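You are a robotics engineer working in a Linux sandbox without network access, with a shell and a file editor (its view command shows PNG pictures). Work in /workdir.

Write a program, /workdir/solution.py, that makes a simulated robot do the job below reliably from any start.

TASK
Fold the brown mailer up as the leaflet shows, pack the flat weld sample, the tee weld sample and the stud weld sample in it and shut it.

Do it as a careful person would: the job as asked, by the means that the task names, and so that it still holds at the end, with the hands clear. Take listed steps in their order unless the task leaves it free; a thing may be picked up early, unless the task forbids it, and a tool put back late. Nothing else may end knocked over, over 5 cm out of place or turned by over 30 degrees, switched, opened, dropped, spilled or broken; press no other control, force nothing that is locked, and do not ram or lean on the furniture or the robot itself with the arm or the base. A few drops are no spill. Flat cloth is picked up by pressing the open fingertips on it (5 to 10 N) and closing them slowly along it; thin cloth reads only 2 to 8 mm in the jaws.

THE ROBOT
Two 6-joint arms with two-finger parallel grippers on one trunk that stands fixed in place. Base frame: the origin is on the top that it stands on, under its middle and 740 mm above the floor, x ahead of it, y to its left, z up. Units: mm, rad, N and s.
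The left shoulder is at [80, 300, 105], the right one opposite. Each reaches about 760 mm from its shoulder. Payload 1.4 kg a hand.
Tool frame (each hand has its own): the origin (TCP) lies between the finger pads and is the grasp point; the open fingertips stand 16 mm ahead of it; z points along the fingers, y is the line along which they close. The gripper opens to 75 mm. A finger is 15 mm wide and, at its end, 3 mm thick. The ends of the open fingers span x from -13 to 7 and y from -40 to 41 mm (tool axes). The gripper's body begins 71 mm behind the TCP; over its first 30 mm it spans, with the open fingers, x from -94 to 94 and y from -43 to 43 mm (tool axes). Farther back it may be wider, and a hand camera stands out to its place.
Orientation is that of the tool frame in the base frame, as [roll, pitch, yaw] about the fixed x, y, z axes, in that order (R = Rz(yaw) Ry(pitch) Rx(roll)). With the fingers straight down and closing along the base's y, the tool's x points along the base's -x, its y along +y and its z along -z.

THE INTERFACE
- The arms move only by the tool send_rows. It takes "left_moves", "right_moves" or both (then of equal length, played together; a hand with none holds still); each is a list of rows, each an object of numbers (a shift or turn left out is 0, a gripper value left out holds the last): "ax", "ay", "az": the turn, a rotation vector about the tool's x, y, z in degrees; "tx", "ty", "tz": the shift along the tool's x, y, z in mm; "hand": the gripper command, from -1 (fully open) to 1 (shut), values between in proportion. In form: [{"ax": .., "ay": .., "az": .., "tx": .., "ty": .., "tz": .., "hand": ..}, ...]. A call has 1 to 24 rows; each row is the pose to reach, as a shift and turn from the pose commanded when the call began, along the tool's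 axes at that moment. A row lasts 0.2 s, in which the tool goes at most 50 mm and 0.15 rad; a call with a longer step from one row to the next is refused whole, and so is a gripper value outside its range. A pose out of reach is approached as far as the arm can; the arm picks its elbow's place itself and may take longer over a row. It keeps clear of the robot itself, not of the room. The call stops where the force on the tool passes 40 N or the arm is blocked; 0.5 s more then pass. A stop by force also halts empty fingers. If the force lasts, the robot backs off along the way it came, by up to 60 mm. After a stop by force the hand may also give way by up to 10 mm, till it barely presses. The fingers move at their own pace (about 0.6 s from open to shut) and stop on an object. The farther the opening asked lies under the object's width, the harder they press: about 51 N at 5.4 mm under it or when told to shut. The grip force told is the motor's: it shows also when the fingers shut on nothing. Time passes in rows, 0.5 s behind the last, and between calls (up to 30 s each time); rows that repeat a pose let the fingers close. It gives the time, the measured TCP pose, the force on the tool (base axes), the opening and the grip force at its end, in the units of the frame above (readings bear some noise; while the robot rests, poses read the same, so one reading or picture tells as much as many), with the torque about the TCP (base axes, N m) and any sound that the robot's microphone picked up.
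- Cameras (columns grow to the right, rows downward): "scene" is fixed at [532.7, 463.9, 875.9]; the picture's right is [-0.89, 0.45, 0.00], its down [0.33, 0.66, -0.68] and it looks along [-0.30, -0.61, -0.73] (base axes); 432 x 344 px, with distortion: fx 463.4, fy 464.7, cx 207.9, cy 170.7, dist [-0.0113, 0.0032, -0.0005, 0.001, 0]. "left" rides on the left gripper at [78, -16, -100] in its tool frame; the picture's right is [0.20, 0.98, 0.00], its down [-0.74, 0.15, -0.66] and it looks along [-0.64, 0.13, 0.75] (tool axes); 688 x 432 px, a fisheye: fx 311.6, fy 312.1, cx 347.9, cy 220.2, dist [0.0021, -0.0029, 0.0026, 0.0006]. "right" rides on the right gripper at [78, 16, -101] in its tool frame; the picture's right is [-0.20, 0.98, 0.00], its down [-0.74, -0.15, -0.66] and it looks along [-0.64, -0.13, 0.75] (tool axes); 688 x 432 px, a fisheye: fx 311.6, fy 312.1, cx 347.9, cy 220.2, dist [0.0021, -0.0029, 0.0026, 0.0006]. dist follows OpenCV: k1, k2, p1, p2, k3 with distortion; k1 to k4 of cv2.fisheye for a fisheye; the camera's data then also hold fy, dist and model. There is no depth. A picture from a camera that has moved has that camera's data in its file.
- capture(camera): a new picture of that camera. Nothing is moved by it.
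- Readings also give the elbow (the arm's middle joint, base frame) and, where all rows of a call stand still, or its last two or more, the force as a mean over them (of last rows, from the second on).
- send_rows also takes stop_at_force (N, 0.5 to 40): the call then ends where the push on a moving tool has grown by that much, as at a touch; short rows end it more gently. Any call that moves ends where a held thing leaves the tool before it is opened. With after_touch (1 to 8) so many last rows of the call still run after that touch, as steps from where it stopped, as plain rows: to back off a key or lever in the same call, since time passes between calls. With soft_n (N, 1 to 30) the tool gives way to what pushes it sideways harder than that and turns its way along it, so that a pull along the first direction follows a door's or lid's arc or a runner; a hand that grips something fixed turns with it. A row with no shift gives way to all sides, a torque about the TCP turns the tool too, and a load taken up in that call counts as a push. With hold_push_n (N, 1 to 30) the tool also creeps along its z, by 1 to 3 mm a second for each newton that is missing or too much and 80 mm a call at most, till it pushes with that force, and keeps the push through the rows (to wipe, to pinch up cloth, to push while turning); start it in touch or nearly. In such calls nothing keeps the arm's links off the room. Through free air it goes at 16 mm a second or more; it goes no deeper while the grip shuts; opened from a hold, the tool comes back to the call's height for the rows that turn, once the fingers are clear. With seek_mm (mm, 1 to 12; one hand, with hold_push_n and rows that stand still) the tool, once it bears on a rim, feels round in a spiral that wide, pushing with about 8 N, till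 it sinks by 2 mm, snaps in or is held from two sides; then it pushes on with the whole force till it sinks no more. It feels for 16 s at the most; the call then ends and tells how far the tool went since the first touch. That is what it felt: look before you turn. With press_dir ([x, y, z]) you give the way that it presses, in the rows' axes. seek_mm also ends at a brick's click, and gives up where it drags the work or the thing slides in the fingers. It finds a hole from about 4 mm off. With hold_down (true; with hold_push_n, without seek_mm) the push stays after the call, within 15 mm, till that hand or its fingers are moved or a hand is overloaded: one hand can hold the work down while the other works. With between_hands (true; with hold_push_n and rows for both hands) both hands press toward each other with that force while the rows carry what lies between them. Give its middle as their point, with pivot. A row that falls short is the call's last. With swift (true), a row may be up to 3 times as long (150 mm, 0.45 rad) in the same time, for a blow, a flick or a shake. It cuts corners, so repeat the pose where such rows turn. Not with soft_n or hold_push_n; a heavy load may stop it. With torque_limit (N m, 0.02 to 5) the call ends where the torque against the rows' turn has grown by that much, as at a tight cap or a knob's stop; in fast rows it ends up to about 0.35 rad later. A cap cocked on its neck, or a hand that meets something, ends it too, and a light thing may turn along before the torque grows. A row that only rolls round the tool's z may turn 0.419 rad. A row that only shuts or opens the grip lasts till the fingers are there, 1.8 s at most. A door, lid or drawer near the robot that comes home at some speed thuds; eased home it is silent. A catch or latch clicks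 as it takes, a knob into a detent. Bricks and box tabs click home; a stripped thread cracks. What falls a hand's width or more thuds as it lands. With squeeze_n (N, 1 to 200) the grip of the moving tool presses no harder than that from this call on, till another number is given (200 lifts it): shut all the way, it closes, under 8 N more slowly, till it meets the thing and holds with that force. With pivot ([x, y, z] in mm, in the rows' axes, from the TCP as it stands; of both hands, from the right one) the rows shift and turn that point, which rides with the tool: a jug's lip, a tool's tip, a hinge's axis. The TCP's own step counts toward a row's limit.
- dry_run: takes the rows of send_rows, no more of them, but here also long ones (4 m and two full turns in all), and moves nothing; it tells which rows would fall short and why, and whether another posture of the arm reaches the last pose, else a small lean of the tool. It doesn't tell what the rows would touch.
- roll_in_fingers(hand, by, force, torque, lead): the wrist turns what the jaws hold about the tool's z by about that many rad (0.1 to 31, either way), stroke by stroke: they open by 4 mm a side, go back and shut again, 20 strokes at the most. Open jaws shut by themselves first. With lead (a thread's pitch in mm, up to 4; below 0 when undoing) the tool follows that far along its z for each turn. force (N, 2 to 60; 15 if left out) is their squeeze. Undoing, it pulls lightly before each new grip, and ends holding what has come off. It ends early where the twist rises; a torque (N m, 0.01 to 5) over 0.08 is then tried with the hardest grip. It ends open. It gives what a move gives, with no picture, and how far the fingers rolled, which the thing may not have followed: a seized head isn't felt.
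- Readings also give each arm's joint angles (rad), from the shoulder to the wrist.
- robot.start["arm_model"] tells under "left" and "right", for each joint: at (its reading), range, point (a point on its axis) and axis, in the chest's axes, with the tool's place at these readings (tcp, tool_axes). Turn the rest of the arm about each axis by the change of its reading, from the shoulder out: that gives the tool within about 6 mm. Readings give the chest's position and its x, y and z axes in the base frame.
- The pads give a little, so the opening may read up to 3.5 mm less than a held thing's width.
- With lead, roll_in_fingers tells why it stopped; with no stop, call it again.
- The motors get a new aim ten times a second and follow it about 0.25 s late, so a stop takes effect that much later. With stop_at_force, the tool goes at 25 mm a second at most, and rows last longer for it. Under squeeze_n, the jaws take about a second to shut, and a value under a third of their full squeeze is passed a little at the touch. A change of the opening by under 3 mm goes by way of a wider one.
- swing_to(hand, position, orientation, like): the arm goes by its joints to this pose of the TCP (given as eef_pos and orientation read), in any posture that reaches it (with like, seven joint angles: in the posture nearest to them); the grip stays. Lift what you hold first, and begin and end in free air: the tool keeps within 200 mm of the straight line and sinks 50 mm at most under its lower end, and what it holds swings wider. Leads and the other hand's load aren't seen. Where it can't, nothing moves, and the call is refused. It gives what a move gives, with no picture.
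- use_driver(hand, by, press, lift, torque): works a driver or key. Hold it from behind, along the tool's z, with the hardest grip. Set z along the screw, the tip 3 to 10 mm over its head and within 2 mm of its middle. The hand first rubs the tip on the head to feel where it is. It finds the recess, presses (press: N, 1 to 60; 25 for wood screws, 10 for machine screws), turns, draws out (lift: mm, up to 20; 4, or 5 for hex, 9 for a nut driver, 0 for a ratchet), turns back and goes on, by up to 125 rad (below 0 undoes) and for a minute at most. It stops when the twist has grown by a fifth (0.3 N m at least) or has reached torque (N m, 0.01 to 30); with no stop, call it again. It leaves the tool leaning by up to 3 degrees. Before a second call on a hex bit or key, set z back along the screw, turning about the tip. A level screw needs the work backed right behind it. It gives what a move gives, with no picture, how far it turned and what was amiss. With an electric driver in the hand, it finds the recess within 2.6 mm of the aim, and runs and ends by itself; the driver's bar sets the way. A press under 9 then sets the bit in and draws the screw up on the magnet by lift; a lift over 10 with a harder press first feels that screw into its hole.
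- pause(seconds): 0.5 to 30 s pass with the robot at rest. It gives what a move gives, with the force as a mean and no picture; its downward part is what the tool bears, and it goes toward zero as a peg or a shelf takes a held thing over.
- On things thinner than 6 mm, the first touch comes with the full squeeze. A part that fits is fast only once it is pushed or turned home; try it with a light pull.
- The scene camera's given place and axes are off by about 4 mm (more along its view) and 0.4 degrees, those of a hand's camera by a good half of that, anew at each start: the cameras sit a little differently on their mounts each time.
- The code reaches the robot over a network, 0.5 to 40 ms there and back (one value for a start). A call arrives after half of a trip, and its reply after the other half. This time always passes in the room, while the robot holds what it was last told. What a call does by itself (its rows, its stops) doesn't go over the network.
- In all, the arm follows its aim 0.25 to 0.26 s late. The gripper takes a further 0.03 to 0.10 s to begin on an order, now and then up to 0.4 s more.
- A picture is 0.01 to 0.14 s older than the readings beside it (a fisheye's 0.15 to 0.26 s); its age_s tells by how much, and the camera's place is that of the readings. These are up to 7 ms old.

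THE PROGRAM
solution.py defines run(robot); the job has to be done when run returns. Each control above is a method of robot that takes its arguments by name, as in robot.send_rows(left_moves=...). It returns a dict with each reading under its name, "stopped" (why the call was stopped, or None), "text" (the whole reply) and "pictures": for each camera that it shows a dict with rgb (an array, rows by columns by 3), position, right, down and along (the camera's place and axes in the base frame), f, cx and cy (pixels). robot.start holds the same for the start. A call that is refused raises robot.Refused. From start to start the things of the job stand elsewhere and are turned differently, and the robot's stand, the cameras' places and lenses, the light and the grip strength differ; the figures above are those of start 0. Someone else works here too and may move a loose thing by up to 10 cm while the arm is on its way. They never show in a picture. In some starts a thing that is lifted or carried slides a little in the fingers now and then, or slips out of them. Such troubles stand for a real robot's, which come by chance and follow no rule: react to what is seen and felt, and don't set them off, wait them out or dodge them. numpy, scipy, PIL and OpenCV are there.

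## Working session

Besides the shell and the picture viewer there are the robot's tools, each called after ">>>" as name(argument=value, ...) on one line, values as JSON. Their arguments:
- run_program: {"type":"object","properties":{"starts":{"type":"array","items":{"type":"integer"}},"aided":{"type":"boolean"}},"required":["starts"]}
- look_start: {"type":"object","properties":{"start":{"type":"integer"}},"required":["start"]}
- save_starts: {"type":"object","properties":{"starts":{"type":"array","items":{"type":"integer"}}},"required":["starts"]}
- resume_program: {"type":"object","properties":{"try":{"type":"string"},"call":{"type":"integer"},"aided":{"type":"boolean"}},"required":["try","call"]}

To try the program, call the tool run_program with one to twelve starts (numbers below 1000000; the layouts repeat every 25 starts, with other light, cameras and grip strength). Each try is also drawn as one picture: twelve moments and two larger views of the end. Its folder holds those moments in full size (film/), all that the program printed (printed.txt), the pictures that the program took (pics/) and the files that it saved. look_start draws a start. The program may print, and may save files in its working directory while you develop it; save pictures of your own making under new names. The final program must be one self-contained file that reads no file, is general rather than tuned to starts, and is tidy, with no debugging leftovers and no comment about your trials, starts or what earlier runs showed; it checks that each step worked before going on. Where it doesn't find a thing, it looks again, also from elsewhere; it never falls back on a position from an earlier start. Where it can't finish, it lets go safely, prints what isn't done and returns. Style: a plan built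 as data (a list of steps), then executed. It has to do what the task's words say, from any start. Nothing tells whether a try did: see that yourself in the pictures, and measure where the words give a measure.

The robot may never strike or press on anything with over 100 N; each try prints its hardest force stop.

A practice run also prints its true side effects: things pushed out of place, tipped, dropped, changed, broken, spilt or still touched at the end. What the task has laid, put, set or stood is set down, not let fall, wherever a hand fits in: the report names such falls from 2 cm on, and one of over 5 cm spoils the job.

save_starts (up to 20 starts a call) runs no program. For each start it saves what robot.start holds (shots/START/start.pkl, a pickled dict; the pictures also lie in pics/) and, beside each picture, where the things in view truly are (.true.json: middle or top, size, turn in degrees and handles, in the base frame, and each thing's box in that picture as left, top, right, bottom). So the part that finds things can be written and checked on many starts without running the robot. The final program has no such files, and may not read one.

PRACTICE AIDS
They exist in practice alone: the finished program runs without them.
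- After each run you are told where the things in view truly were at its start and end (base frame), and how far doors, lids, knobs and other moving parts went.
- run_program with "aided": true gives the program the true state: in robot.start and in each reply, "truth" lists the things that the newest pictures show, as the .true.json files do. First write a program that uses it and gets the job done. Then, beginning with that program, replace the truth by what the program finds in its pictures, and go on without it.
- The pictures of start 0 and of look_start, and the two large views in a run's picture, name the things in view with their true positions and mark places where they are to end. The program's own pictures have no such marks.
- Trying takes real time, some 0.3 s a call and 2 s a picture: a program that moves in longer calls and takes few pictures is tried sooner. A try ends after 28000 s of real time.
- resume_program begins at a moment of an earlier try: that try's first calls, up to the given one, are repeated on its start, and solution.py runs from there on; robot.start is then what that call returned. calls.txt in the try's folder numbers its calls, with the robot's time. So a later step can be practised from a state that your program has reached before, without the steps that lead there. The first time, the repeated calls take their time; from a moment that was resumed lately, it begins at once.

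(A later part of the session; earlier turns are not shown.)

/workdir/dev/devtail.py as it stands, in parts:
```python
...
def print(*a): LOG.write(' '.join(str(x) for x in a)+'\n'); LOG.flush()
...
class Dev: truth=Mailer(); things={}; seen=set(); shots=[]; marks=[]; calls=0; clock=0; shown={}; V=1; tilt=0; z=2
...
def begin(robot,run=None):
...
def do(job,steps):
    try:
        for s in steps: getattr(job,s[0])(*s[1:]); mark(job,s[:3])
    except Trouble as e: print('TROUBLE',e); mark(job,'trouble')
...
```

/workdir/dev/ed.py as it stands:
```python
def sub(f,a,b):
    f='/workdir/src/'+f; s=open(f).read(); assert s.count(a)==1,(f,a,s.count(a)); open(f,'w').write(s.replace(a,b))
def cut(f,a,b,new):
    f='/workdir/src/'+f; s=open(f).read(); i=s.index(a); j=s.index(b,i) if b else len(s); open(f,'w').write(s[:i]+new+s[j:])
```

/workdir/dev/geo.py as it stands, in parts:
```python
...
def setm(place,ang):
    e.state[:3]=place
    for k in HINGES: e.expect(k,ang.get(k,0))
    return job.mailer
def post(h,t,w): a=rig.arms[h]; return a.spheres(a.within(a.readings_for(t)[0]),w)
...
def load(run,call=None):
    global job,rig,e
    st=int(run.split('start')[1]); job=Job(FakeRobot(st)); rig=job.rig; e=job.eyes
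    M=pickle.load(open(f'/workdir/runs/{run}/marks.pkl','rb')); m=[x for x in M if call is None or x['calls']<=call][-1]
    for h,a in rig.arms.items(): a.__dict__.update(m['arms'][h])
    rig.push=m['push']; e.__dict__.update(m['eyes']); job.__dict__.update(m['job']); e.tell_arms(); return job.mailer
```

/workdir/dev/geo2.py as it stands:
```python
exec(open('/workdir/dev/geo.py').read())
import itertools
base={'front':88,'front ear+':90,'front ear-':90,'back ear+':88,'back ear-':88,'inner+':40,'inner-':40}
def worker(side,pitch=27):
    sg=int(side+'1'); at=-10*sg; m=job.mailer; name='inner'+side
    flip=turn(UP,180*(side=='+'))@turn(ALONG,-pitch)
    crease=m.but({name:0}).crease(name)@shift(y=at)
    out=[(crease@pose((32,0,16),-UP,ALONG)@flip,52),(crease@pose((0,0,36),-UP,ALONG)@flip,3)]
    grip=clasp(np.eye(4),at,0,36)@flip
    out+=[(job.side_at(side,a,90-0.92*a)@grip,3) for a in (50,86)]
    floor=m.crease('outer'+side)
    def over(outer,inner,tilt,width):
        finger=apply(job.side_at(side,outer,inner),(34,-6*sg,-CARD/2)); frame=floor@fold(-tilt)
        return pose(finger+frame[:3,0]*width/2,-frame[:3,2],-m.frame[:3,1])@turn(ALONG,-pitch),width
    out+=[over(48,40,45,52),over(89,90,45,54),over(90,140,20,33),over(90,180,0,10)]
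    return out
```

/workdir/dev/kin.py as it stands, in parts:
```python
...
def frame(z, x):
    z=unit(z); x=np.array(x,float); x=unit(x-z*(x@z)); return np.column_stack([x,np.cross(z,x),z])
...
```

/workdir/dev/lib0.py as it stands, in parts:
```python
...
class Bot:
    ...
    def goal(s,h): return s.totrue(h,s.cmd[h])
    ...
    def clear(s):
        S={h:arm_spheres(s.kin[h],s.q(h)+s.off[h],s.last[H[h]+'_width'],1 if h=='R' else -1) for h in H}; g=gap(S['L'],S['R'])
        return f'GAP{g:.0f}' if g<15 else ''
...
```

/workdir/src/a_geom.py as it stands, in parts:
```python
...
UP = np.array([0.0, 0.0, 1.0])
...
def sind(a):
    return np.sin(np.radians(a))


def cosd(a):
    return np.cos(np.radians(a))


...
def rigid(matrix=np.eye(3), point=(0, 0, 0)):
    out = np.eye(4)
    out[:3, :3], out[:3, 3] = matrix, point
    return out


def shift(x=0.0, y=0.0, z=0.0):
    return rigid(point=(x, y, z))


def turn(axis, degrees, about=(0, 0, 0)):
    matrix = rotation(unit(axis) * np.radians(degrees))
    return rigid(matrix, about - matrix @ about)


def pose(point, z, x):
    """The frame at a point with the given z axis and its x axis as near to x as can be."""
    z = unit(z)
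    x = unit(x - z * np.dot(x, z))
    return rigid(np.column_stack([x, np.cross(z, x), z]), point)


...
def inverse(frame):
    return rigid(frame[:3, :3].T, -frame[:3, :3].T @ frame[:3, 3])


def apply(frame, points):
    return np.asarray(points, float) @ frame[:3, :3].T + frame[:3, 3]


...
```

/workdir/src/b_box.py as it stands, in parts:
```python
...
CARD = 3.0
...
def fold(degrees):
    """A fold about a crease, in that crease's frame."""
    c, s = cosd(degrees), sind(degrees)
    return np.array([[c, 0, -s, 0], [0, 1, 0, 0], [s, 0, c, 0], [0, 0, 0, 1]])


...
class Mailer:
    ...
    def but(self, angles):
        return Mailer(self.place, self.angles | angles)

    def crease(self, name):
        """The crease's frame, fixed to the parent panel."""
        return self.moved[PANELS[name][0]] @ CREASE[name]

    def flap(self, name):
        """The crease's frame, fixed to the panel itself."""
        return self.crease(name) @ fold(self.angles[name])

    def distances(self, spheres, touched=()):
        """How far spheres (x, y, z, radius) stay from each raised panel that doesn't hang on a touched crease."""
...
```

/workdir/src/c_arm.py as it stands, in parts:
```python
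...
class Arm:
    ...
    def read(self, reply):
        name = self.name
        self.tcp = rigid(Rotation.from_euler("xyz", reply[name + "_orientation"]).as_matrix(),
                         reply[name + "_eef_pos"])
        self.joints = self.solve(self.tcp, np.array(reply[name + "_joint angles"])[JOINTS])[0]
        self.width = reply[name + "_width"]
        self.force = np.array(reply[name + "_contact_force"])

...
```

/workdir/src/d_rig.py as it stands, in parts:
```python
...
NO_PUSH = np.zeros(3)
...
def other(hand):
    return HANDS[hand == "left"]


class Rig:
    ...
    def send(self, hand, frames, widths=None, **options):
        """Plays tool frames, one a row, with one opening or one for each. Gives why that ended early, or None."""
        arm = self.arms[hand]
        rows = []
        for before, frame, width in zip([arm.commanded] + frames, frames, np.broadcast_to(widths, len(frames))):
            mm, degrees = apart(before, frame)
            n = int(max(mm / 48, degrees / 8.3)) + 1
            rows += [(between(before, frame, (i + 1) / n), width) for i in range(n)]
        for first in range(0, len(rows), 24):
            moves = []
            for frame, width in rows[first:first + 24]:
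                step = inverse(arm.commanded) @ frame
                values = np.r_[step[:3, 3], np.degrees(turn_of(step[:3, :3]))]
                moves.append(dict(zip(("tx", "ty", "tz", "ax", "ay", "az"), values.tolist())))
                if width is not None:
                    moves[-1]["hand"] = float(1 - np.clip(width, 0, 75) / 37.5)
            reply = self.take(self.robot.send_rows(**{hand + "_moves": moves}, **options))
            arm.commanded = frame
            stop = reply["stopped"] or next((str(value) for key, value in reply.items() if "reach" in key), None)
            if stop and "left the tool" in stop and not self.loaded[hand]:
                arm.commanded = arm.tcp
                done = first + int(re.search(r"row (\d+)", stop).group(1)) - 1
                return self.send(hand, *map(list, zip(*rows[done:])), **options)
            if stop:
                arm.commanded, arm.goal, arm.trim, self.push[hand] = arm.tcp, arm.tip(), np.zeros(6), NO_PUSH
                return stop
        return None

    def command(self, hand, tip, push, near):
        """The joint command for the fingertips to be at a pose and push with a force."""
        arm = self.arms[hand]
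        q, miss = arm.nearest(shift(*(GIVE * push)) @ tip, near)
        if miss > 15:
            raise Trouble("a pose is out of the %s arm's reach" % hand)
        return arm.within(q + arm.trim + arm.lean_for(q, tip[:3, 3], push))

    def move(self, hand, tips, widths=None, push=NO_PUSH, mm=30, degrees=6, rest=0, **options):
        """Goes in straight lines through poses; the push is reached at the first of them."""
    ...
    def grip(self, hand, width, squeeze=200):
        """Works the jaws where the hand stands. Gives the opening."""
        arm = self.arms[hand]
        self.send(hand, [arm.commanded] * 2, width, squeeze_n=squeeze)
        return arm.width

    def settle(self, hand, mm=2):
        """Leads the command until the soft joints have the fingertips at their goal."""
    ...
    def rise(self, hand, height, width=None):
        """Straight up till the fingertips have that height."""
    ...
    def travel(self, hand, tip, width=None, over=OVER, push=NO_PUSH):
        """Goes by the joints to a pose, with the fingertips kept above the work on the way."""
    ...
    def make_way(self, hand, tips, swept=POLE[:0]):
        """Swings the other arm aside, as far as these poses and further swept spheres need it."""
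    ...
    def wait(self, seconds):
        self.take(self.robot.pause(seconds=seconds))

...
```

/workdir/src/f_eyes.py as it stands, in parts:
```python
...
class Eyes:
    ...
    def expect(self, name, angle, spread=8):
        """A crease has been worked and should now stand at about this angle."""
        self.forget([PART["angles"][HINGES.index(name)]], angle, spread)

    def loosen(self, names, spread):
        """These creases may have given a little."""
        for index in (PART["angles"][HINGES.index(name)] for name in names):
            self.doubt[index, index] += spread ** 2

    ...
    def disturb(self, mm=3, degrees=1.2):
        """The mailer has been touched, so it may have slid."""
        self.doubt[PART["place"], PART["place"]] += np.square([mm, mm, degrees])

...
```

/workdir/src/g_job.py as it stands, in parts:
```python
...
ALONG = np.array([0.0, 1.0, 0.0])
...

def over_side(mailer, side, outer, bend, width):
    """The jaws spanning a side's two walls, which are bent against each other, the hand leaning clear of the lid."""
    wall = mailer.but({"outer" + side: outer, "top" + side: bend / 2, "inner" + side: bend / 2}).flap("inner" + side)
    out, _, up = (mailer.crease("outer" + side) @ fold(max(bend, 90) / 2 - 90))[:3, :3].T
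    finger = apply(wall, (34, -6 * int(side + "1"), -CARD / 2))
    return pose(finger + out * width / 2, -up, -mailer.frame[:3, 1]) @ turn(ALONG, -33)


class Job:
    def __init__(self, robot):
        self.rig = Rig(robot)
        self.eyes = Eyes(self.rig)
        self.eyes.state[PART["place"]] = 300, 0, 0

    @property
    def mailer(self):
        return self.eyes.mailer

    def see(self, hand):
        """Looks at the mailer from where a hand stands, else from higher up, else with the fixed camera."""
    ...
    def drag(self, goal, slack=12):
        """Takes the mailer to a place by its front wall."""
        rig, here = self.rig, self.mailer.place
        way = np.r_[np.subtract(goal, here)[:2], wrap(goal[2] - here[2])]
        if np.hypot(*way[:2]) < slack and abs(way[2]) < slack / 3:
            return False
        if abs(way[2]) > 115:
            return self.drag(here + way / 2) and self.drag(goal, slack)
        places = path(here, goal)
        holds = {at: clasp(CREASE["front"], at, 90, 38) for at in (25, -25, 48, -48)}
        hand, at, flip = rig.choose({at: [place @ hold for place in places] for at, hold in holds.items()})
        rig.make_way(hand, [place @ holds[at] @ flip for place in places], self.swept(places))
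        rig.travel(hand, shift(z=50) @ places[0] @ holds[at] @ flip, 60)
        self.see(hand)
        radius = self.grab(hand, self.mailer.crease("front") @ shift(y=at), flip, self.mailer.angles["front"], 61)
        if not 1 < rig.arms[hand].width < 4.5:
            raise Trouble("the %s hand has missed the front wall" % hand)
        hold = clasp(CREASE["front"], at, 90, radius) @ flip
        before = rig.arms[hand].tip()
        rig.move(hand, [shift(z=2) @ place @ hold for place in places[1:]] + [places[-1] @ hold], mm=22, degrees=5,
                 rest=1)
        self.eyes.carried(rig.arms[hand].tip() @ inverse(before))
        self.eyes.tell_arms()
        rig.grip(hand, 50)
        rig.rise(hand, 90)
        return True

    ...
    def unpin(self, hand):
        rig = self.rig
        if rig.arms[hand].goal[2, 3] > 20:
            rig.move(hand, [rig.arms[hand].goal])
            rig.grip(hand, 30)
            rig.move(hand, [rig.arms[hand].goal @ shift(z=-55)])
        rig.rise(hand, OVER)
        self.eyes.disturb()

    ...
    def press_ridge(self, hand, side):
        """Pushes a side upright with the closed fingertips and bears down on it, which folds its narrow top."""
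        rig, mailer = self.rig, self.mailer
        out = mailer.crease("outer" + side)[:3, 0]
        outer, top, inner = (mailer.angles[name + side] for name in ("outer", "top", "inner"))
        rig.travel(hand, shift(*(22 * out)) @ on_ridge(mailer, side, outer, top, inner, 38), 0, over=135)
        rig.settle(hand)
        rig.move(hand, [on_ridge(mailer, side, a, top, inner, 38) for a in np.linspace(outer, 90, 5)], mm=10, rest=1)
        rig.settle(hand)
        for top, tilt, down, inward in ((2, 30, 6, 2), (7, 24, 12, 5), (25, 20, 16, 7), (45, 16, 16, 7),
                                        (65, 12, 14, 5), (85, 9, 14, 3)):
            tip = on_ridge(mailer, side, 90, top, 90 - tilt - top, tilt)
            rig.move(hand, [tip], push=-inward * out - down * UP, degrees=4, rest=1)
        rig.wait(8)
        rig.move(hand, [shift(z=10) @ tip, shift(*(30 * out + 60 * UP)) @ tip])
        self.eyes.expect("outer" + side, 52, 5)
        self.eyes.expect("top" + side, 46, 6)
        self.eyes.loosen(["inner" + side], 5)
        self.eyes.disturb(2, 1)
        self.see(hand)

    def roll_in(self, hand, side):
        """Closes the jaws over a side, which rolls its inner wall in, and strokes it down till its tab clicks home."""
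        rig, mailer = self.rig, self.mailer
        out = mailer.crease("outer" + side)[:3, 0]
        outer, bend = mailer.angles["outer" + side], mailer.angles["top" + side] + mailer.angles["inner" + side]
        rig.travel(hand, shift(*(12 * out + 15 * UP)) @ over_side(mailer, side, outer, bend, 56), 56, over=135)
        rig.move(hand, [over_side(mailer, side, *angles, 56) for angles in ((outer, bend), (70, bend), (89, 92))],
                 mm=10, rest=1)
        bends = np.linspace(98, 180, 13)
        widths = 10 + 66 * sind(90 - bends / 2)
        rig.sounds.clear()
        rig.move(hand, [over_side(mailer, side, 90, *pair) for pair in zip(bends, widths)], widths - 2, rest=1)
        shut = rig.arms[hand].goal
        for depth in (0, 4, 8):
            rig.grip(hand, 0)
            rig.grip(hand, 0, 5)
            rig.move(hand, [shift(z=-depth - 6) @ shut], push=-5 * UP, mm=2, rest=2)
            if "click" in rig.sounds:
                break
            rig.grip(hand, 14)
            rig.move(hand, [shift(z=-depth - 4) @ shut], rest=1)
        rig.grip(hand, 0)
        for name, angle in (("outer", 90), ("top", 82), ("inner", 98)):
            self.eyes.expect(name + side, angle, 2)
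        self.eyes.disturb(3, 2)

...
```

```bash
cd /workdir; cp src/g_job.py dev/g_job_047.py; python3 - <<'E'
exec(open('dev/ed.py').read())
cut('g_job.py','''        rig.move(hand, [over_side(mailer, side, *angles, 56) for angles''','''        for name, angle in (("outer", 90)''','''        rig.move(hand, [over_side(mailer, side, *angles, 56) for angles in np.linspace((outer, bend), (89, 92), 4)],
                 mm=10, rest=1)
        bends = np.linspace(98, 180, 13)
        widths = 10 + 66 * sind(90 - bends / 2)
        rig.sounds.clear()
        rig.move(hand, [over_side(mailer, side, 90, *pair) for pair in zip(bends, widths)], widths - 2, rest=1)
        shut = rig.arms[hand].goal
        for squeeze in (6, 10, 14, 18):
            rig.grip(hand, 0)
            rig.grip(hand, 14)
            rig.move(hand, [shut], rest=1)
            rig.grip(hand, 0, squeeze)
            rig.move(hand, [shift(z=-3) @ shut, shift(z=-10) @ shut], push=-1.3 * squeeze * UP, mm=2, rest=2)
            if "click" in rig.sounds:
                break
        rig.grip(hand, 0)
''')
sub('g_job.py','if rig.arms[hand].goal[2, 3] > 20:','if rig.arms[hand].width > 1:')
E
cat > /tmp/e1.py <<'E'
def run(robot):
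    job=begin(robot,'038_start15'); Dev.V=2
    job.eyes.expect('top-',1,1); job.eyes.expect('inner-',35,2)
    do(job,[('roll_in','left','-')])
    if 'click' in job.rig.sounds: do(job,[('unpin','right'),('shift_held','left',(268,-30,303)),('hoist','right','+'),('roll_in','right','+'),('unpin','left'),('shift_held','right',(268,0,270)),('unpin','right'),('see','right')])
E
dev/mk2 < /tmp/e1.py; dev/fake2 15 038_start15 396
```

```text
421 ('roll_in', 'left', '-') t=746 pics=0 {'gap': 56, 'pole': 168, 'table': 20, 'short': 0}
```

>>> resume_program(try="038_start15", call=396, aided=true)

```text
start 15: the program ran to its end; ended at 750 s after 25 calls; force stops 0; side effects: post box right back ear is still touched; post box left side is still touched; post box left inner is still touched; post box right dust is still touched; picture: runs/048_start15/film.png
truly, at the start (base frame, mm): brown mailer middle [292.0, 229.0, 2.0], turned 105.0 degrees; flat weld sample middle [313.0, 585.0, 9.0], turned 17.0 degrees; brown mailer inside top [288.0, 228.0, 3.0], turned 105.0 degrees; tee weld sample middle [203.0, 625.0, 9.0], turned -74.0 degrees; stud weld sample middle [-4.0, 506.0, 11.0], turned -16.0 degrees; brown mailer front wall middle [371.0, 251.0, 2.0], turned to 0.0 degrees (shut 90.0, open 0.0); brown mailer right front ear middle [342.0, 354.0, 2.0], turned to -0.0 degrees (shut 90.0, open 0.0); brown mailer right outer wall middle [261.0, 344.0, 2.0], turned to -0.0 degrees (shut 90.0, open 0.0); brown mailer left front ear middle [398.0, 147.0, 2.0], turned to -0.0 degrees (shut 90.0, open 0.0); brown mailer right wall top middle [252.0, 377.0, 2.0], turned to -0.0 degrees (shut 90.0, open 0.0); brown mailer right inner wall middle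 [243.0, 408.0, 2.0], turned to -0.0 degrees (shut 90.0, open 0.0); brown mailer left outer wall middle [324.0, 114.0, 2.0], turned to -0.0 degrees (shut 90.0, open 0.0); brown mailer back wall middle [213.0, 207.0, 2.0], turned to -0.0 degrees (shut 90.0, open 0.0); brown mailer right back ear middle [186.0, 312.0, 2.0], turned to 0.0 degrees (shut 90.0, open 0.0); brown mailer left wall top middle [333.0, 82.0, 2.0], turned to -0.0 degrees (shut 90.0, open 0.0); brown mailer left back ear middle [243.0, 104.0, 2.0], turned to 0.0 degrees (shut 90.0, open 0.0)
truly, at the end (base frame, mm): brown mailer middle [266.0, -13.0, 2.0], turned -128.0 degrees; flat weld sample middle [313.0, 585.0, 9.0], turned 17.0 degrees; brown mailer inside top [269.0, -16.0, 3.0], turned -128.0 degrees; tee weld sample middle [203.0, 625.0, 9.0], turned -74.0 degrees; brown mailer left front ear middle [291.0, 75.0, 34.0], turned to 89.9 degrees (shut 90.0, open 0.0); brown mailer right back ear middle [233.0, -102.0, 30.0], turned to 77.9 degrees (shut 90.0, open 0.0); brown mailer left outer wall middle [320.0, 56.0, 32.0], turned to 90.4 degrees (shut 90.0, open 0.0); brown mailer left inner wall middle [316.0, 51.0, 36.0], turned to 119.2 degrees (shut 90.0, open 0.0); brown mailer left wall top middle [318.0, 53.0, 64.0], turned to 60.4 degrees (shut 90.0, open 0.0); brown mailer right front ear middle [186.0, -58.0, 34.0], turned to 90.9 degrees (shut 90.0, open 0.0); brown mailer right outer wall middle [192.0, -107.0, 2.0], turned to 0.9 degrees (shut 90.0, open 0.0); brown mailer left back ear middle [341.0, 35.0, 30.0], turned to 89.9 degrees (shut 90.0, open 0.0); brown mailer right wall top middle [171.0, -133.0, 3.0], turned to 0.7 degrees (shut 90.0, open 0.0); brown mailer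 right lid wing middle [244.0, -123.0, 113.0], turned to -0.1 degrees (shut 90.0, open 0.0); brown mailer front wall middle [221.0, 22.0, 31.0], turned to 79.1 degrees (shut 90.0, open 0.0); brown mailer right inner wall middle [155.0, -154.0, 22.0], turned to 38.2 degrees (shut 90.0, open 0.0)
truly, parts that move: brown mailer front wall turns from 90 (shut) to 0 (open) degrees: 0 at the start, 0 to 88.3 on the way, 79.1 at the end; brown mailer right front ear turns from 90 (shut) to 0 (open) degrees: -0 at the start, -0 to 91 on the way, 90.9 at the end; brown mailer right outer wall turns from 90 (shut) to 0 (open) degrees: -0 at the start, -0 to 1.5 on the way, 0.9 at the end; brown mailer left front ear turns from 90 (shut) to 0 (open) degrees: -0 at the start, -0 to 91.5 on the way, 89.9 at the end; brown mailer right wall top turns from 90 (shut) to 0 (open) degrees: -0 at the start, -0 to 0.7 on the way, 0.7 at the end; brown mailer right inner wall turns from 90 (shut) to 0 (open) degrees: -0 at the start, -0 to 38.2 on the way, 38.2 at the end; brown mailer left outer wall turns from 90 (shut) to 0 (open) degrees: -0 at the start, -0 to 90.5 on the way, 90.4 at the end; brown mailer back wall turns from 90 (shut) to 0 (open) degrees: -0 at the start, -0 to 89 on the way, 89 at the end
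```

```bash
cd /workdir; cut -c1-170 runs/048_start15/log.txt | grep -v arm_model | sed 's/  */ /g'
```

```text
397 l -168,-8,135 e -2,-3,-2 F 0,0,2 w56.4 
398 l -168,-8,82 e 2,-4,0 F 0,-1,2 w56.4 
399 l -71,-6,49 e 0,-1,0 F -3,3,2 w56.1 outer-=90 top-=11 inner-=86 
400 l -87,-3,29 e 3,3,2 F 1,1,2 w9.2 M260,-14,-126 top-=56 inner-=123 
401 l -87,-3,29 e 1,4,2 F 1,-2,0 w8.2 
402 l -87,-3,29 e 3,3,1 F 1,3,2 w14.2 top-=47 
403 l -87,-3,29 e 3,3,1 F 1,3,1 w14.5 
404 l -87,-3,29 e 2,3,2 F -1,-5,0 w10.9 top-=51 
405 l -87,-3,19 e 2,-2,-2 F 1,2,6 w10.6 top-=57 
406 l -87,-3,19 e 1,-2,-2 F 1,-3,3 w8.6 
407 l -87,-3,19 e 2,-13,-8 F 1,3,2 w14.5 top-=51 
408 l -86,-9,29 e 1,-6,-5 F 1,3,-3 w15.2 M263,-15,-128 
409 l -86,-9,29 e 0,-5,-4 F 2,5,0 w9.9 top-=54 
410 l -85,-8,19 e 1,-12,-7 F 0,2,11 w8.9 top-=60 inner-=120 
411 l -85,-8,19 e 0,-12,-7 F 0,0,13 w8.2 
412 l -86,-6,19 e 2,-21,-13 F 1,1,4 w14.2 front=80 top-=54 
413 l -82,-16,29 e -2,-7,-6 F -1,0,-5 w11.9 M268,-15,-130 be+=76 inner-=122 
414 l -82,-16,29 e -2,-8,-6 F -1,5,-3 w9.2 top-=58 
415 l -83,-15,19 e -1,-17,-10 F 0,2,16 w9.2 top-=60 inner-=119 
416 l -83,-15,19 e 0,-17,-10 F -3,-3,14 w8.2 
417 l -85,-4,19 e 1,-26,-15 F 2,4,8 w14.5 M262,-13,-126 be+=80 top-=55 
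418 l -81,-15,29 e -1,-9,-6 F -1,0,-5 w13.9 M268,-14,-130 t2z4 be+=77 
419 l -81,-15,29 e -3,-10,-6 F 0,6,0 w8.6 t2z4 top-=58 inner-=122 
420 l -82,-10,19 e -2,-24,-11 F 0,0,26 w8.6 M266,-13,-128 top-=60 inner-=120 
421 l -82,-10,19 e -2,-24,-11 F 0,0,26 w8.6 
== 421 ('roll_in', 'left', '-') t=750
```

```bash
cd /workdir; python3 - <<'E'
exec(open('dev/ed.py').read())
cut('g_job.py','''def over_side(''','''class Job''','''def over_side(mailer, side, outer, bend, depth=34):
    """The jaws over a side whose two walls are bent against each other, leaning clear of the lid; and their opening."""
    wall = mailer.but({"outer" + side: outer, "top" + side: bend / 2, "inner" + side: bend / 2}).flap("inner" + side)
    tilt = 90 - max(bend, 90) / 2
    out, _, up = (mailer.crease("outer" + side) @ fold(-tilt))[:3, :3].T
    finger, width = apply(wall, (depth, (depth / 2 - 23) * int(side + "1"), -CARD / 2)), 9 + 2 * depth * sind(tilt)
    return pose(finger + out * width / 2, -up, -mailer.frame[:3, 1]) @ turn(ALONG, -33), width


''')
cut('g_job.py','''        rig.travel(hand, shift(*(12 * out''','''        for name, angle in (("outer", 90)''','''        lifting = [over_side(mailer, side, *angles) for angles in np.linspace((outer, bend), (89, 92), 3)]
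        rig.travel(hand, shift(*(12 * out + 15 * UP)) @ lifting[0][0], lifting[0][1], over=135)
        rig.settle(hand)
        closing = [over_side(mailer, side, 90, bend, np.interp(bend, (125, 160), (34, 50)))
                   for bend in np.linspace(98, 180, 13)]
        rig.sounds.clear()
        rig.move(hand, *zip(*lifting), mm=10, rest=1)
        rig.move(hand, *zip(*closing), rest=1)
        high = over_side(mailer, side, 90, 180, 38)[0]
        for squeeze in (4, 6, 9):
            rig.grip(hand, 0)
            rig.grip(hand, 13)
            rig.move(hand, [high], rest=1)
            rig.grip(hand, 0, squeeze)
            rig.move(hand, [shift(z=-1) @ high, shift(z=-7) @ high], push=-1.2 * squeeze * UP, mm=2, rest=2)
            rig.move(hand, [rig.arms[hand].goal])
            if "click" in rig.sounds:
                break
            rig.move(hand, [closing[-1][0]], 16)
        rig.grip(hand, 0)
''')
sub('g_job.py','''        self.see(hand)
        angle = sum(''','''        self.see(hand)
        rig.settle(hand)
        angle = sum(''')
sub('g_job.py','''        self.eyes.expect("outer" + side, 52, 5)
''','''        self.eyes.expect("outer" + side, 52, 5)
        self.eyes.loosen(["back ear" + side, "front ear" + side], 3)
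''')
E
cat > /tmp/e1.py <<'E'
def run(robot):
    job=begin(robot,'038_start15'); Dev.V=2
    job.eyes.expect('top-',1,1); job.eyes.expect('inner-',35,2)
    do(job,[('press_ridge','left','-'),('roll_in','left','-')])
    if 'click' in job.rig.sounds: do(job,[('unpin','right'),('shift_held','left',(268,-30,303)),('hoist','right','+'),('press_ridge','right','+'),('roll_in','right','+'),('unpin','left'),('shift_held','right',(268,0,270)),('unpin','right'),('see','right')])
E
dev/mk2 < /tmp/e1.py; dev/fake2 15 038_start15 396; python3 - <<'E'
exec(open('/workdir/dev/geo2.py').read())
m=load('038_start15',396); m=setm((268,-20,232),base|{'back':90,'back ear+':76,'inner-':36})
for b,d in((92,34),(125,34),(145,43),(160,50),(180,50),(180,38)):
    t,w=over_side(m,'-',90,b,d); D=m.distances(post('left',t,w)); print(b,d,apply(inverse(m.frame),t[:3,3]),round(w),{k:round(v) for k,v in D.items() if v<25})
E
```

```text
407 ('press_ridge', 'left', '-') t=735 pics=1 {'gap': 46, 'pole': 211, 'table': 59, 'short': 0}
434 ('roll_in', 'left', '-') t=768 pics=1 {'gap': 55, 'pole': 169, 'table': 31, 'short': 0}
92 34 [-69.4  -6.   48.2] 56 {'back ear-': 5, 'front ear-': 1}
125 34 [-71.3  -6.   38.2] 40 {'front': 25, 'lid': 22, 'tuck': 24, 'wing-': 22, 'back ear-': 3, 'front ear-': 1}
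145 43 [-72.4  -1.5  25.1] 35 {'front': 20, 'lid': 16, 'tuck': 17, 'wing-': 16, 'back ear-': 0, 'front ear-': 1}
160 50 [-75.9   2.   15. ] 26 {'front': 16, 'lid': 12, 'tuck': 19, 'wing-': 12, 'back ear-': -1, 'front ear-': 2}
180 50 [-84.3   2.   12.6] 9 {'front': 14, 'lid': 12, 'tuck': 13, 'wing-': 12, 'back ear-': -2, 'front ear-': 0}
180 38 [-84.3  -4.   24.6] 9 {'front': 13, 'lid': 18, 'tuck': 21, 'wing-': 18, 'back ear-': 0, 'front ear-': 0}
```

>>> resume_program(try="038_start15", call=396, aided=true)

```text
start 15: the program ran to its end; ended at 903 s after 127 calls; force stops 0; side effects: none; picture: runs/049_start15/film.png
truly, at the start (base frame, mm): brown mailer middle [292.0, 229.0, 2.0], turned 105.0 degrees; flat weld sample middle [313.0, 585.0, 9.0], turned 17.0 degrees; brown mailer inside top [288.0, 228.0, 3.0], turned 105.0 degrees; tee weld sample middle [203.0, 625.0, 9.0], turned -74.0 degrees; stud weld sample middle [-4.0, 506.0, 11.0], turned -16.0 degrees; brown mailer front wall middle [371.0, 251.0, 2.0], turned to 0.0 degrees (shut 90.0, open 0.0); brown mailer right front ear middle [342.0, 354.0, 2.0], turned to -0.0 degrees (shut 90.0, open 0.0); brown mailer right outer wall middle [261.0, 344.0, 2.0], turned to -0.0 degrees (shut 90.0, open 0.0); brown mailer left front ear middle [398.0, 147.0, 2.0], turned to -0.0 degrees (shut 90.0, open 0.0); brown mailer right wall top middle [252.0, 377.0, 2.0], turned to -0.0 degrees (shut 90.0, open 0.0); brown mailer right inner wall middle [243.0, 408.0, 2.0], turned to -0.0 degrees (shut 90.0, open 0.0); brown mailer left outer wall middle [324.0, 114.0, 2.0], turned to -0.0 degrees (shut 90.0, open 0.0); brown mailer back wall middle [213.0, 207.0, 2.0], turned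 to -0.0 degrees (shut 90.0, open 0.0); brown mailer right back ear middle [186.0, 312.0, 2.0], turned to 0.0 degrees (shut 90.0, open 0.0); brown mailer left wall top middle [333.0, 82.0, 2.0], turned to -0.0 degrees (shut 90.0, open 0.0); brown mailer left back ear middle [243.0, 104.0, 2.0], turned to 0.0 degrees (shut 90.0, open 0.0)
truly, at the end (base frame, mm): brown mailer middle [262.0, 9.0, 2.0], turned -90.0 degrees; brown mailer inside top [266.0, 9.0, 3.0], turned -90.0 degrees; tee weld sample middle [203.0, 625.0, 9.0], turned -74.0 degrees; brown mailer right wall top middle [263.0, -76.0, 63.0], turned to 75.1 degrees (shut 90.0, open 0.0); brown mailer right front ear middle [233.0, -76.0, 31.0], turned to 89.5 degrees (shut 90.0, open 0.0); brown mailer right inner wall middle [262.0, -72.0, 35.0], turned to 104.0 degrees (shut 90.0, open 0.0); brown mailer right outer wall middle [263.0, -79.0, 32.0], turned to 89.7 degrees (shut 90.0, open 0.0); brown mailer right back ear middle [296.0, -76.0, 33.0], turned to 89.4 degrees (shut 90.0, open 0.0); brown mailer right lid wing middle [329.0, -90.0, 112.0], turned to 1.0 degrees (shut 90.0, open 0.0); brown mailer front wall middle [209.0, 9.0, 32.0], turned to 87.9 degrees (shut 90.0, open 0.0); brown mailer lid middle [329.0, 9.0, 111.0], turned to -0.0 degrees (shut 90.0, open 0.0); brown mailer back wall middle [318.0, 9.0, 32.0], turned to 82.1 degrees (shut 90.0, open 0.0); brown mailer tuck flap middle [339.0, 9.0, 187.0], turned to 0.0 degrees (shut 90.0, open 0.0); brown mailer left wall top middle [262.0, 94.0, 63.0], turned to 80.9 degrees (shut 90.0, open 0.0); brown mailer left inner wall middle [262.0, 90.0, 34.0], turned to 98.3 degrees (shut 90.0, open 0.0); brown mailer left front ear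 middle [232.0, 94.0, 31.0], turned to 89.4 degrees (shut 90.0, open 0.0)
truly, parts that move: brown mailer front wall turns from 90 (shut) to 0 (open) degrees: 0 at the start, 0 to 88.2 on the way, 87.9 at the end; brown mailer right front ear turns from 90 (shut) to 0 (open) degrees: -0 at the start, -0 to 108.7 on the way, 89.5 at the end; brown mailer right outer wall turns from 90 (shut) to 0 (open) degrees: -0 at the start, -1.1 to 91 on the way, 89.7 at the end; brown mailer left front ear turns from 90 (shut) to 0 (open) degrees: -0 at the start, -0 to 92.3 on the way, 89.4 at the end; brown mailer right wall top turns from 90 (shut) to 0 (open) degrees: -0 at the start, -2.7 to 80.5 on the way, 75.1 at the end; brown mailer right inner wall turns from 90 (shut) to 0 (open) degrees: -0 at the start, -0 to 106.2 on the way, 104 at the end; brown mailer left outer wall turns from 90 (shut) to 0 (open) degrees: -0 at the start, -0 to 90.5 on the way, 89.6 at the end; brown mailer back wall turns from 90 (shut) to 0 (open) degrees: -0 at the start, -0 to 89.3 on the way, 82.1 at the end
```

```bash
cd /workdir; cut -c1-170 runs/049_start15/log.txt | grep -v arm_model | sed 's/  */ /g' | tail -n +14
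```

```text
412 look l 114/124 d -2,1,-1 top+:-2/1 inner+:41/38 outer-:48/52 inner-:39/36 
== 412 ('press_ridge', 'left', '-') t=739
413 l -111,-8,135 e 1,4,0 F 1,-5,-3 w0.0 
414 l -137,-6,135 e 0,-2,-3 F -2,5,1 w57.4 
415 l -137,-6,73 e 0,-4,0 F 0,1,2 w57.4 be-=90 
416 l -137,-6,73 e -1,1,-1 F 2,-4,2 w57.4 
417 l -70,-7,49 e -1,2,-2 F -5,4,1 w55.8 outer-=89 top-=56 inner-=43 
419 l -86,-1,13 e 2,5,2 F -1,-1,1 w12.9 M262,-17,-127 fe-=90 top-=75 inner-=104 
419 l -86,-1,13 e 2,5,2 F -1,-1,1 w12.9 
420 l -86,-1,13 e 1,5,2 F 1,4,6 w8.6 
421 l -86,-1,13 e 2,5,1 F -1,-6,-1 w12.5 
422 l -86,-7,25 e 2,5,1 F 0,3,-2 w12.5 
423 l -86,-7,25 e 1,6,0 F 1,3,0 w9.6 
424 l -86,-7,18 e 2,2,1 F 1,2,6 w9.6 top-=80 inner-=100 
425 l -86,-7,18 e 2,3,1 F -4,-3,0 w9.6 
426 l -86,-1,13 e 1,-1,-1 F -1,-5,0 w15.5 
 [('heard', 'click')]
427 l -86,-1,13 e 1,0,0 F 0,1,3 w8.6 
428 l -86,-1,13 e 2,2,0 F 1,2,1 w12.5 
429 l -86,-7,25 e 3,4,-1 F 0,1,-5 w12.5 
430 l -87,-6,25 e 1,3,-1 F -1,-2,0 w8.9 
431 l -87,-6,18 e 1,1,2 F 0,-6,20 w8.9 
432 l -87,-6,18 e 1,2,4 F -2,-9,11 w8.9 
433 l -87,-6,18 e 1,3,4 F -1,-10,13 w8.9 
== 433 ('roll_in', 'left', '-') t=769
434 r 89,18,32 e 1,5,8 F -1,-1,-5 w2.0 M269,-25,-127 t3z6 
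435 r 88,20,32 e -4,13,15 F 0,1,-2 w30.0 t2z4 
436 r 97,-17,71 e -12,8,12 F 3,2,-1 w30.0 t2z4 
437 r 97,-17,90 e -7,10,13 F 0,0,-2 w30.0 t2z4 back=82 
== 437 ('unpin', 'right') t=772
438 wait t2z4
439 look l FAILED 122/270 d -8,11,0 back:89/82 inner-:98/101 t2z4
 [('right hand out of reach, approached as far as the arm can', 'row 1 (row 1: joint 4 at its end (1 is at the shoulder); short by 5.0 mm and 0.0 rad)')]
440 r 97,-17,130 e -6,9,-12 F 0,1,-3 w30.0 t2z4 STOP row 1 (row 1: joint 4 at its end (1 is at the shoulder); short by 5.0 mm and 0.0 rad)
442 r 198,233,140 e 3,-4,3 F 1,0,2 w30.0 M267,-24,-128 t2z4 
443 l -89,-10,19 e 4,6,3 F -4,6,6 w8.9 M273,-32,-59 
444 l -88,-11,18 e 3,5,3 F 1,1,22 w8.9 M274,-30,-58 
== 444 ('shift_held', 'left', (268, -30, 303)) t=787
445 r 183,-22,90 e 0,-10,-2 F 2,4,2 w74.6 
446 r 183,-22,83 e 1,-8,-1 F 0,2,2 w74.6 
448 look r 254/361 d -1,3,0 back:86/82 top+:-2/1 inner+:42/38 
449 r 183,-22,83 e 1,-3,0 F -1,-3,-1 w74.6 
450 r 183,-22,83 e 0,-1,0 F -2,-5,-3 w74.6 
451 r 186,-10,17 e 0,1,2 F 1,0,4 w53.8 
452 r 186,-10,17 e -1,3,3 F 0,-3,6 w28.7 inner+=44 
453 r 154,-10,35 e 0,5,4 F 1,-1,6 w2.6 top+=5 inner+=86 
454 r 154,-10,35 e 0,5,4 F 1,-6,4 w2.0 
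455 r 103,-12,101 e 5,7,2 F 4,-1,2 w2.0 be+=86 outer+=72 top+=-3 inner+=17 
456 wait inner+=15
457 r 133,-12,85 e 2,7,3 F -1,0,4 w2.0 outer+=47 top+=1 inner+=39 
458 r 133,-10,85 e 1,5,2 F -1,-3,-1 w49.8 outer+=40 
459 r 136,-33,129 e 0,10,3 F -1,0,-3 w49.8 
461 look r 256/341 d 1,3,0 top+:-2/1 inner+:42/39 
== 461 ('hoist', 'right', '+') t=813
462 r 168,-4,135 e 4,-4,-2 F -2,-1,1 w0.0 
463 r 168,-4,47 e -1,-7,5 F 0,0,2 w0.0 
464 r 168,-4,47 e 2,-1,-2 F -1,-2,1 w0.0 
465 r 168,-4,47 e 2,1,-2 F -4,-5,-1 w0.0 
466 r 168,-4,47 e 1,1,-2 F -2,-5,0 w0.0 
467 r 88,-5,72 e 0,-1,-2 F 3,1,0 w0.0 be+=90 outer+=90 top+=3 
468 r 88,-7,72 e 0,0,0 F -1,-5,-1 w0.0 
469 r 86,-7,71 e 0,1,-1 F 6,2,3 w0.0 top+=7 inner+=47 
470 r 85,-7,71 e 0,0,-2 F 8,2,9 w0.0 be+=92 fe+=96 top+=13 inner+=52 
471 r 83,-7,71 e -1,-1,-2 F 8,1,12 w0.0 be+=95 fe+=107 top+=28 
472 r 81,-6,69 e -1,-1,-2 F 8,1,13 w0.0 top+=42 inner+=44 
473 r 79,-6,67 e -2,-1,-2 F 6,3,10 w0.0 top+=74 inner+=40 
474 r 79,-6,65 e -1,-1,-1 F 5,0,13 w0.0 top+=80 inner+=37 
476 r 109,-7,125 e -1,9,0 F -2,-5,-2 w0.0 top+=46 
478 look r 118/149 d 0,0,0 top+:51/46 inner+:47/38 
== 478 ('press_ridge', 'right', '+') t=842
479 r 109,-7,135 e 1,-1,0 F -1,-2,-3 w0.0 
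480 r 129,-6,135 e 2,-6,-2 F 3,4,2 w53.5 top-=82 
481 r 129,-4,72 e 1,-8,0 F -2,0,3 w53.5 be+=90 fe+=91 outer+=52 
482 r 129,-4,72 e 2,0,-1 F -2,-3,1 w53.5 
483 r 70,-6,49 e 1,-1,0 F 1,-5,-1 w56.1 outer+=83 top+=54 inner+=48 
485 r 84,2,13 e -2,3,0 F 1,-6,2 w9.6 outer+=90 top+=76 inner+=104 inner-=98 
485 r 84,2,13 e -2,3,0 F 1,-6,2 w9.6 
486 r 84,2,13 e -2,3,0 F 2,-7,3 w8.2 
487 r 84,2,13 e -3,4,0 F 1,-1,1 w13.5 
488 r 84,-4,25 e -3,9,0 F 1,0,-4 w13.5 
489 r 85,-5,25 e -3,9,1 F 2,-1,1 w8.6 M274,-28,-57 
490 r 85,-5,18 e -3,7,5 F 1,-4,18 w8.6 
491 r 85,-5,18 e -2,8,5 F 1,-5,17 w8.6 
492 r 85,1,13 e -4,3,-1 F 1,-1,1 w15.8 
493 r 86,2,13 e -3,4,-1 F 0,-2,2 w8.2 
494 r 86,2,13 e -4,4,0 F 1,-2,1 w13.5 
495 r 86,-4,25 e -4,8,0 F 1,-1,-3 w13.5 
496 r 86,-4,25 e -3,8,0 F 0,1,-1 w8.9 
497 r 86,-4,18 e -3,6,4 F 0,-4,20 w8.9 
498 r 86,-4,18 e -3,8,5 F 1,-8,10 w8.9 
499 r 86,2,13 e -4,3,0 F 1,-4,0 w15.8 
500 r 86,2,13 e -4,3,0 F 1,-2,1 w8.2 
501 r 86,2,13 e -4,5,1 F 1,-4,-1 w13.5 
502 r 86,-4,25 e -4,8,1 F -1,5,-1 w13.5 
503 r 86,-4,25 e -3,8,1 F 0,2,-1 w8.9 
504 r 86,-4,18 e -3,4,2 F 1,-5,20 w8.9 
505 r 86,-4,18 e -3,8,6 F 2,-11,16 w8.9 
506 r 86,1,13 e -3,2,-1 F -1,-5,0 w15.8 
507 r 87,1,13 e -3,3,0 F 0,0,1 w8.2 M273,-26,-57 
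== 507 ('roll_in', 'right', '+') t=882
508 l -83,-15,18 e -2,13,10 F -1,1,-4 w8.9 M277,-23,-57 t1z4 
509 l -84,-16,18 e 2,18,13 F 5,-2,1 w30.0 t1z4 
510 l -84,-43,64 e 5,13,10 F -5,3,-2 w30.0 t1z4 
511 l -84,-43,90 e 5,11,8 F 2,0,-2 w30.0 t1z4 
== 511 ('unpin', 'left') t=886
512 wait t1z4
513 look r 113/155 d -4,-4,-1 back ear+:78/90 top+:82/76 inner+:98/104 t1z4
 [('left hand out of reach, approached as far as the arm can', 'row 1 (row 1: joint 4 at its end (1 is at the shoulder); short by 5.0 mm and 0.0 rad)')]
514 l -84,-42,130 e 3,10,-15 F 0,1,-2 w30.0 t1z4 STOP row 1 (row 1: joint 4 at its end (1 is at the shoulder); short by 5.0 mm and 0.0 rad)
515 l -258,238,140 e -4,-1,6 F 0,-1,1 w30.0 t1z4 
516 r 97,4,13 e -10,0,0 F 5,-2,-1 w8.2 M262,11,-88 t2z6 
517 r 96,6,11 e -7,-2,-2 F 0,-1,13 w8.2 t2z4 
== 517 ('shift_held', 'right', (268, 0, 270)) t=898
518 r 96,5,11 e -8,1,1 F 0,-2,1 w8.2 t2z4 
519 r 94,5,11 e -8,1,0 F 2,-1,1 w30.4 M263,8,-89 
520 r 94,-22,58 e -13,3,-2 F 0,0,-2 w30.4 
521 r 94,-22,90 e -5,0,0 F 0,1,-3 w30.4 
== 521 ('unpin', 'right') t=902
523 look r 319/374 d -3,-3,1 back ear+:78/89 front ear+:94/90 top+:81/75 inner+:97/104 
== 523 ('see', 'right') t=903
```

```bash
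cd /workdir
python3 - <<'E'
exec(open('dev/ed.py').read())
sub('d_rig.py','''            if stop and "left the tool" in stop and not self.loaded[hand]:
                arm.commanded = arm.tcp
''','''            if reply["stopped"]:
                self.resume(other(hand))
            if stop and "left the tool" in stop and not self.loaded[hand]:
                arm.commanded = arm.tcp
''')
sub('d_rig.py','''    def command(self''','''    def resume(self, hand):
        """A stop also ends the other hand's push, so that is taken up again."""
        arm, push = self.arms[hand], self.push[hand]
        arm.commanded, self.push[hand] = arm.tcp, NO_PUSH
        if push.any():
            self.move(hand, [arm.goal], push=push)

    def command(self''')
open('/workdir/src/i_shut.py','w').write('''
    def fold_wing(self, hand, side):
        """Curls a wing far round between the jaws and holds it till its crease has set."""
        rig, name = self.rig, "wing" + side

        def ways():
            crease = self.mailer.crease(name) @ shift(y=-6 * int(side + "1"))
            return [curl(crease, angle, 33, 38 * int(side + "1")) for angle in np.linspace(-12, 146, 14)]

        first, width = ways()[0]
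        rig.make_way(hand, [tip for tip, _ in ways()[::6]])
        rig.travel(hand, first @ shift(z=-45), width, over=130)
        self.see(hand)
        rig.settle(hand)
        arc = ways()
        rig.move(hand, *zip(*arc), mm=12, rest=1)
        rig.wait(14)
        rig.move(hand, *zip(*arc[-2:6:-1]), mm=12)
        rig.move(hand, [arc[7][0] @ shift(z=-60)])
        self.eyes.expect(name, 86)
        self.eyes.loosen(["lid"], 3)
        self.eyes.disturb(4, 2)
        self.see(hand)

    def shut(self, hand, side):
        """Curls the tuck flap over, brings the lid down with it between the jaws and presses the lid home."""
        rig, sign = self.rig, int(side + "1")

        def ways():
            crease = self.mailer.crease("tuck") @ shift(y=-20 * sign)
            return [curl(crease, angle, 33, -30 * sign) for angle in np.linspace(-12, 112, 11)]

        first, width = ways()[0]
        rig.make_way(hand, [tip for tip, _ in ways()[::5]])
        rig.travel(hand, first @ shift(z=-40), width, over=200)
        self.see(hand)
        rig.settle(hand)
        rig.move(hand, *zip(*ways()), mm=12, rest=1)
        down = [lower_lid(self.mailer, sign, lid, reach) for lid, reach in np.linspace((6, 33), (67, 20), 9)]
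        for part in (down[:3], down[3:6], down[6:]):
            rig.move(hand, *zip(*part), mm=10, rest=1)
        tip, width = down[-1]
        lid = self.mailer.but({"back": 90, "lid": 67}).flap("lid")
        finger = apply(inverse(lid), tip[:3, 3] + width / 2 * self.mailer.frame[:3, 1])
        home = [rigid(tip[:3, :3], apply(lid @ fold(angle - 67), finger) - 35 * self.mailer.frame[:3, 1])
                for angle in (69, 76, 83, 90)]
        rig.move(hand, home, 70, mm=6, rest=1)
        rig.move(hand, home[-1:], push=-12 * UP, rest=1)
        rig.wait(15)
        rig.rise(hand, 130)
        for name in ("lid", "tuck", "wing+", "wing-"):
            self.eyes.expect(name, 90, 4)
        self.eyes.loosen(["back"], 4)
        self.eyes.disturb(4, 2)
        self.see(hand)
''')
sub('g_job.py','''class Job:''','''def curl(crease, angle, radius, lean):
    """One fingertip pushes a flap round while the other finger backs its parent panel; and the jaws' opening."""
    x, _, z = apply(fold(angle), (radius, 0, -CARD / 2))
    pad = z - np.clip((90 - angle) / 10, 0, 3)
    width = (radius if angle < 90 else pad) + CARD
    point = (x + 5.5 * abs(sind(lean)), 0, pad - width / 2)
    return crease @ pose(point, (-cosd(lean), sind(lean), 0), -np.sign(lean) * ALONG), width


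def lower_lid(mailer, sign, lid, reach):
    """The jaws over the lid's front crease, with the tuck flap bent back to clear the front wall; and their opening."""
    mailer = mailer.but({"back": 90, "lid": lid, "tuck": 113})
    _, front, z = apply(inverse(mailer.frame) @ mailer.flap("tuck"), (reach, 0, -CARD / 2))
    _, y, top = apply(inverse(mailer.frame) @ mailer.crease("tuck"), (0, 0, -CARD / 2))
    back, out = y + (top - z) * sind(lid) / cosd(lid), np.array([sign, 0.0, 0.0])
    return mailer.frame @ pose(20 * out + (0, (front + back) / 2, z + 2.7), -UP * cosd(30) - out * sind(30), -out), back - front


class Job:''')
E
cat > /tmp/t.py <<'E'
exec(open('/workdir/dev/geo2.py').read())
m=load('049_start15')
box={'front':88,'back':82}|{n+s:90 for n in('front ear','back ear','outer','top','inner') for s in '+-'}
m=setm((0,0,0),box)
for s in(1,-1):
  for a in(-12,90,146): t,w=curl(m.crease('wing'+'+-'[s<0])@shift(y=-6*s),a,33,38*s); print('wing',s,a,t[:3,3],t[:3,2],t[:3,0],round(w))
  for a in(-12,112): t,w=curl(m.crease('tuck')@shift(y=-20*s),a,33,-30*s); print('tuck',s,a,t[:3,3],t[:3,2],t[:3,0],round(w))
  for l,r in((6,33),(35,27),(67,20)): t,w=lower_lid(m,s,l,r); print('lid',l,t[:3,3],t[:3,2],t[:3,0],round(w))
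E
python3 /tmp/t.py
```

```text
wing 1 -12 [112.5  96.3 109.8] [-0.8  0.1  0.6] [-0.6 -0.1 -0.8] 36
wing 1 90 [ 82.   52.4 116. ] [-0.8  0.1  0.6] [-0.6 -0.1 -0.8] 36
wing 1 146 [ 54.   59.  115.1] [-0.8  0.1  0.6] [-0.6 -0.1 -0.8] 23
tuck 1 -12 [ 20.  107.7 190.7] [ 0.5 -0.1 -0.9] [-0.9 -0.1 -0.5] 36
tuck 1 112 [ 20.   58.8 154.3] [ 0.5 -0.1 -0.9] [-0.9 -0.1 -0.5] 34
lid 6 [ 20.   27.8 149.5] [-0.5  0.  -0.9] [-0.9  0.   0.5] 33
lid 35 [ 20.   -4.8 124.6] [-0.5  0.  -0.9] [-0.9  0.   0.5] 33
lid 67 [ 20.  -15.5  84. ] [-0.5  0.  -0.9] [-0.9  0.   0.5] 52
wing -1 -12 [-112.5   96.3  109.8] [0.8 0.1 0.6] [ 0.6 -0.1 -0.8] 36
wing -1 90 [-82.   52.4 116. ] [0.8 0.1 0.6] [ 0.6 -0.1 -0.8] 36
wing -1 146 [-54.   59.  115.1] [0.8 0.1 0.6] [ 0.6 -0.1 -0.8] 23
tuck -1 -12 [-20.  107.7 190.7] [-0.5 -0.1 -0.9] [ 0.9 -0.1 -0.5] 36
tuck -1 112 [-20.   58.8 154.3] [-0.5 -0.1 -0.9] [ 0.9 -0.1 -0.5] 34
lid 6 [-20.   27.8 149.5] [ 0.5  0.  -0.9] [0.9 0.  0.5] 33
lid 35 [-20.   -4.8 124.6] [ 0.5  0.  -0.9] [0.9 0.  0.5] 33
lid 67 [-20.  -15.5  84. ] [ 0.5  0.  -0.9] [0.9 0.  0.5] 52
```

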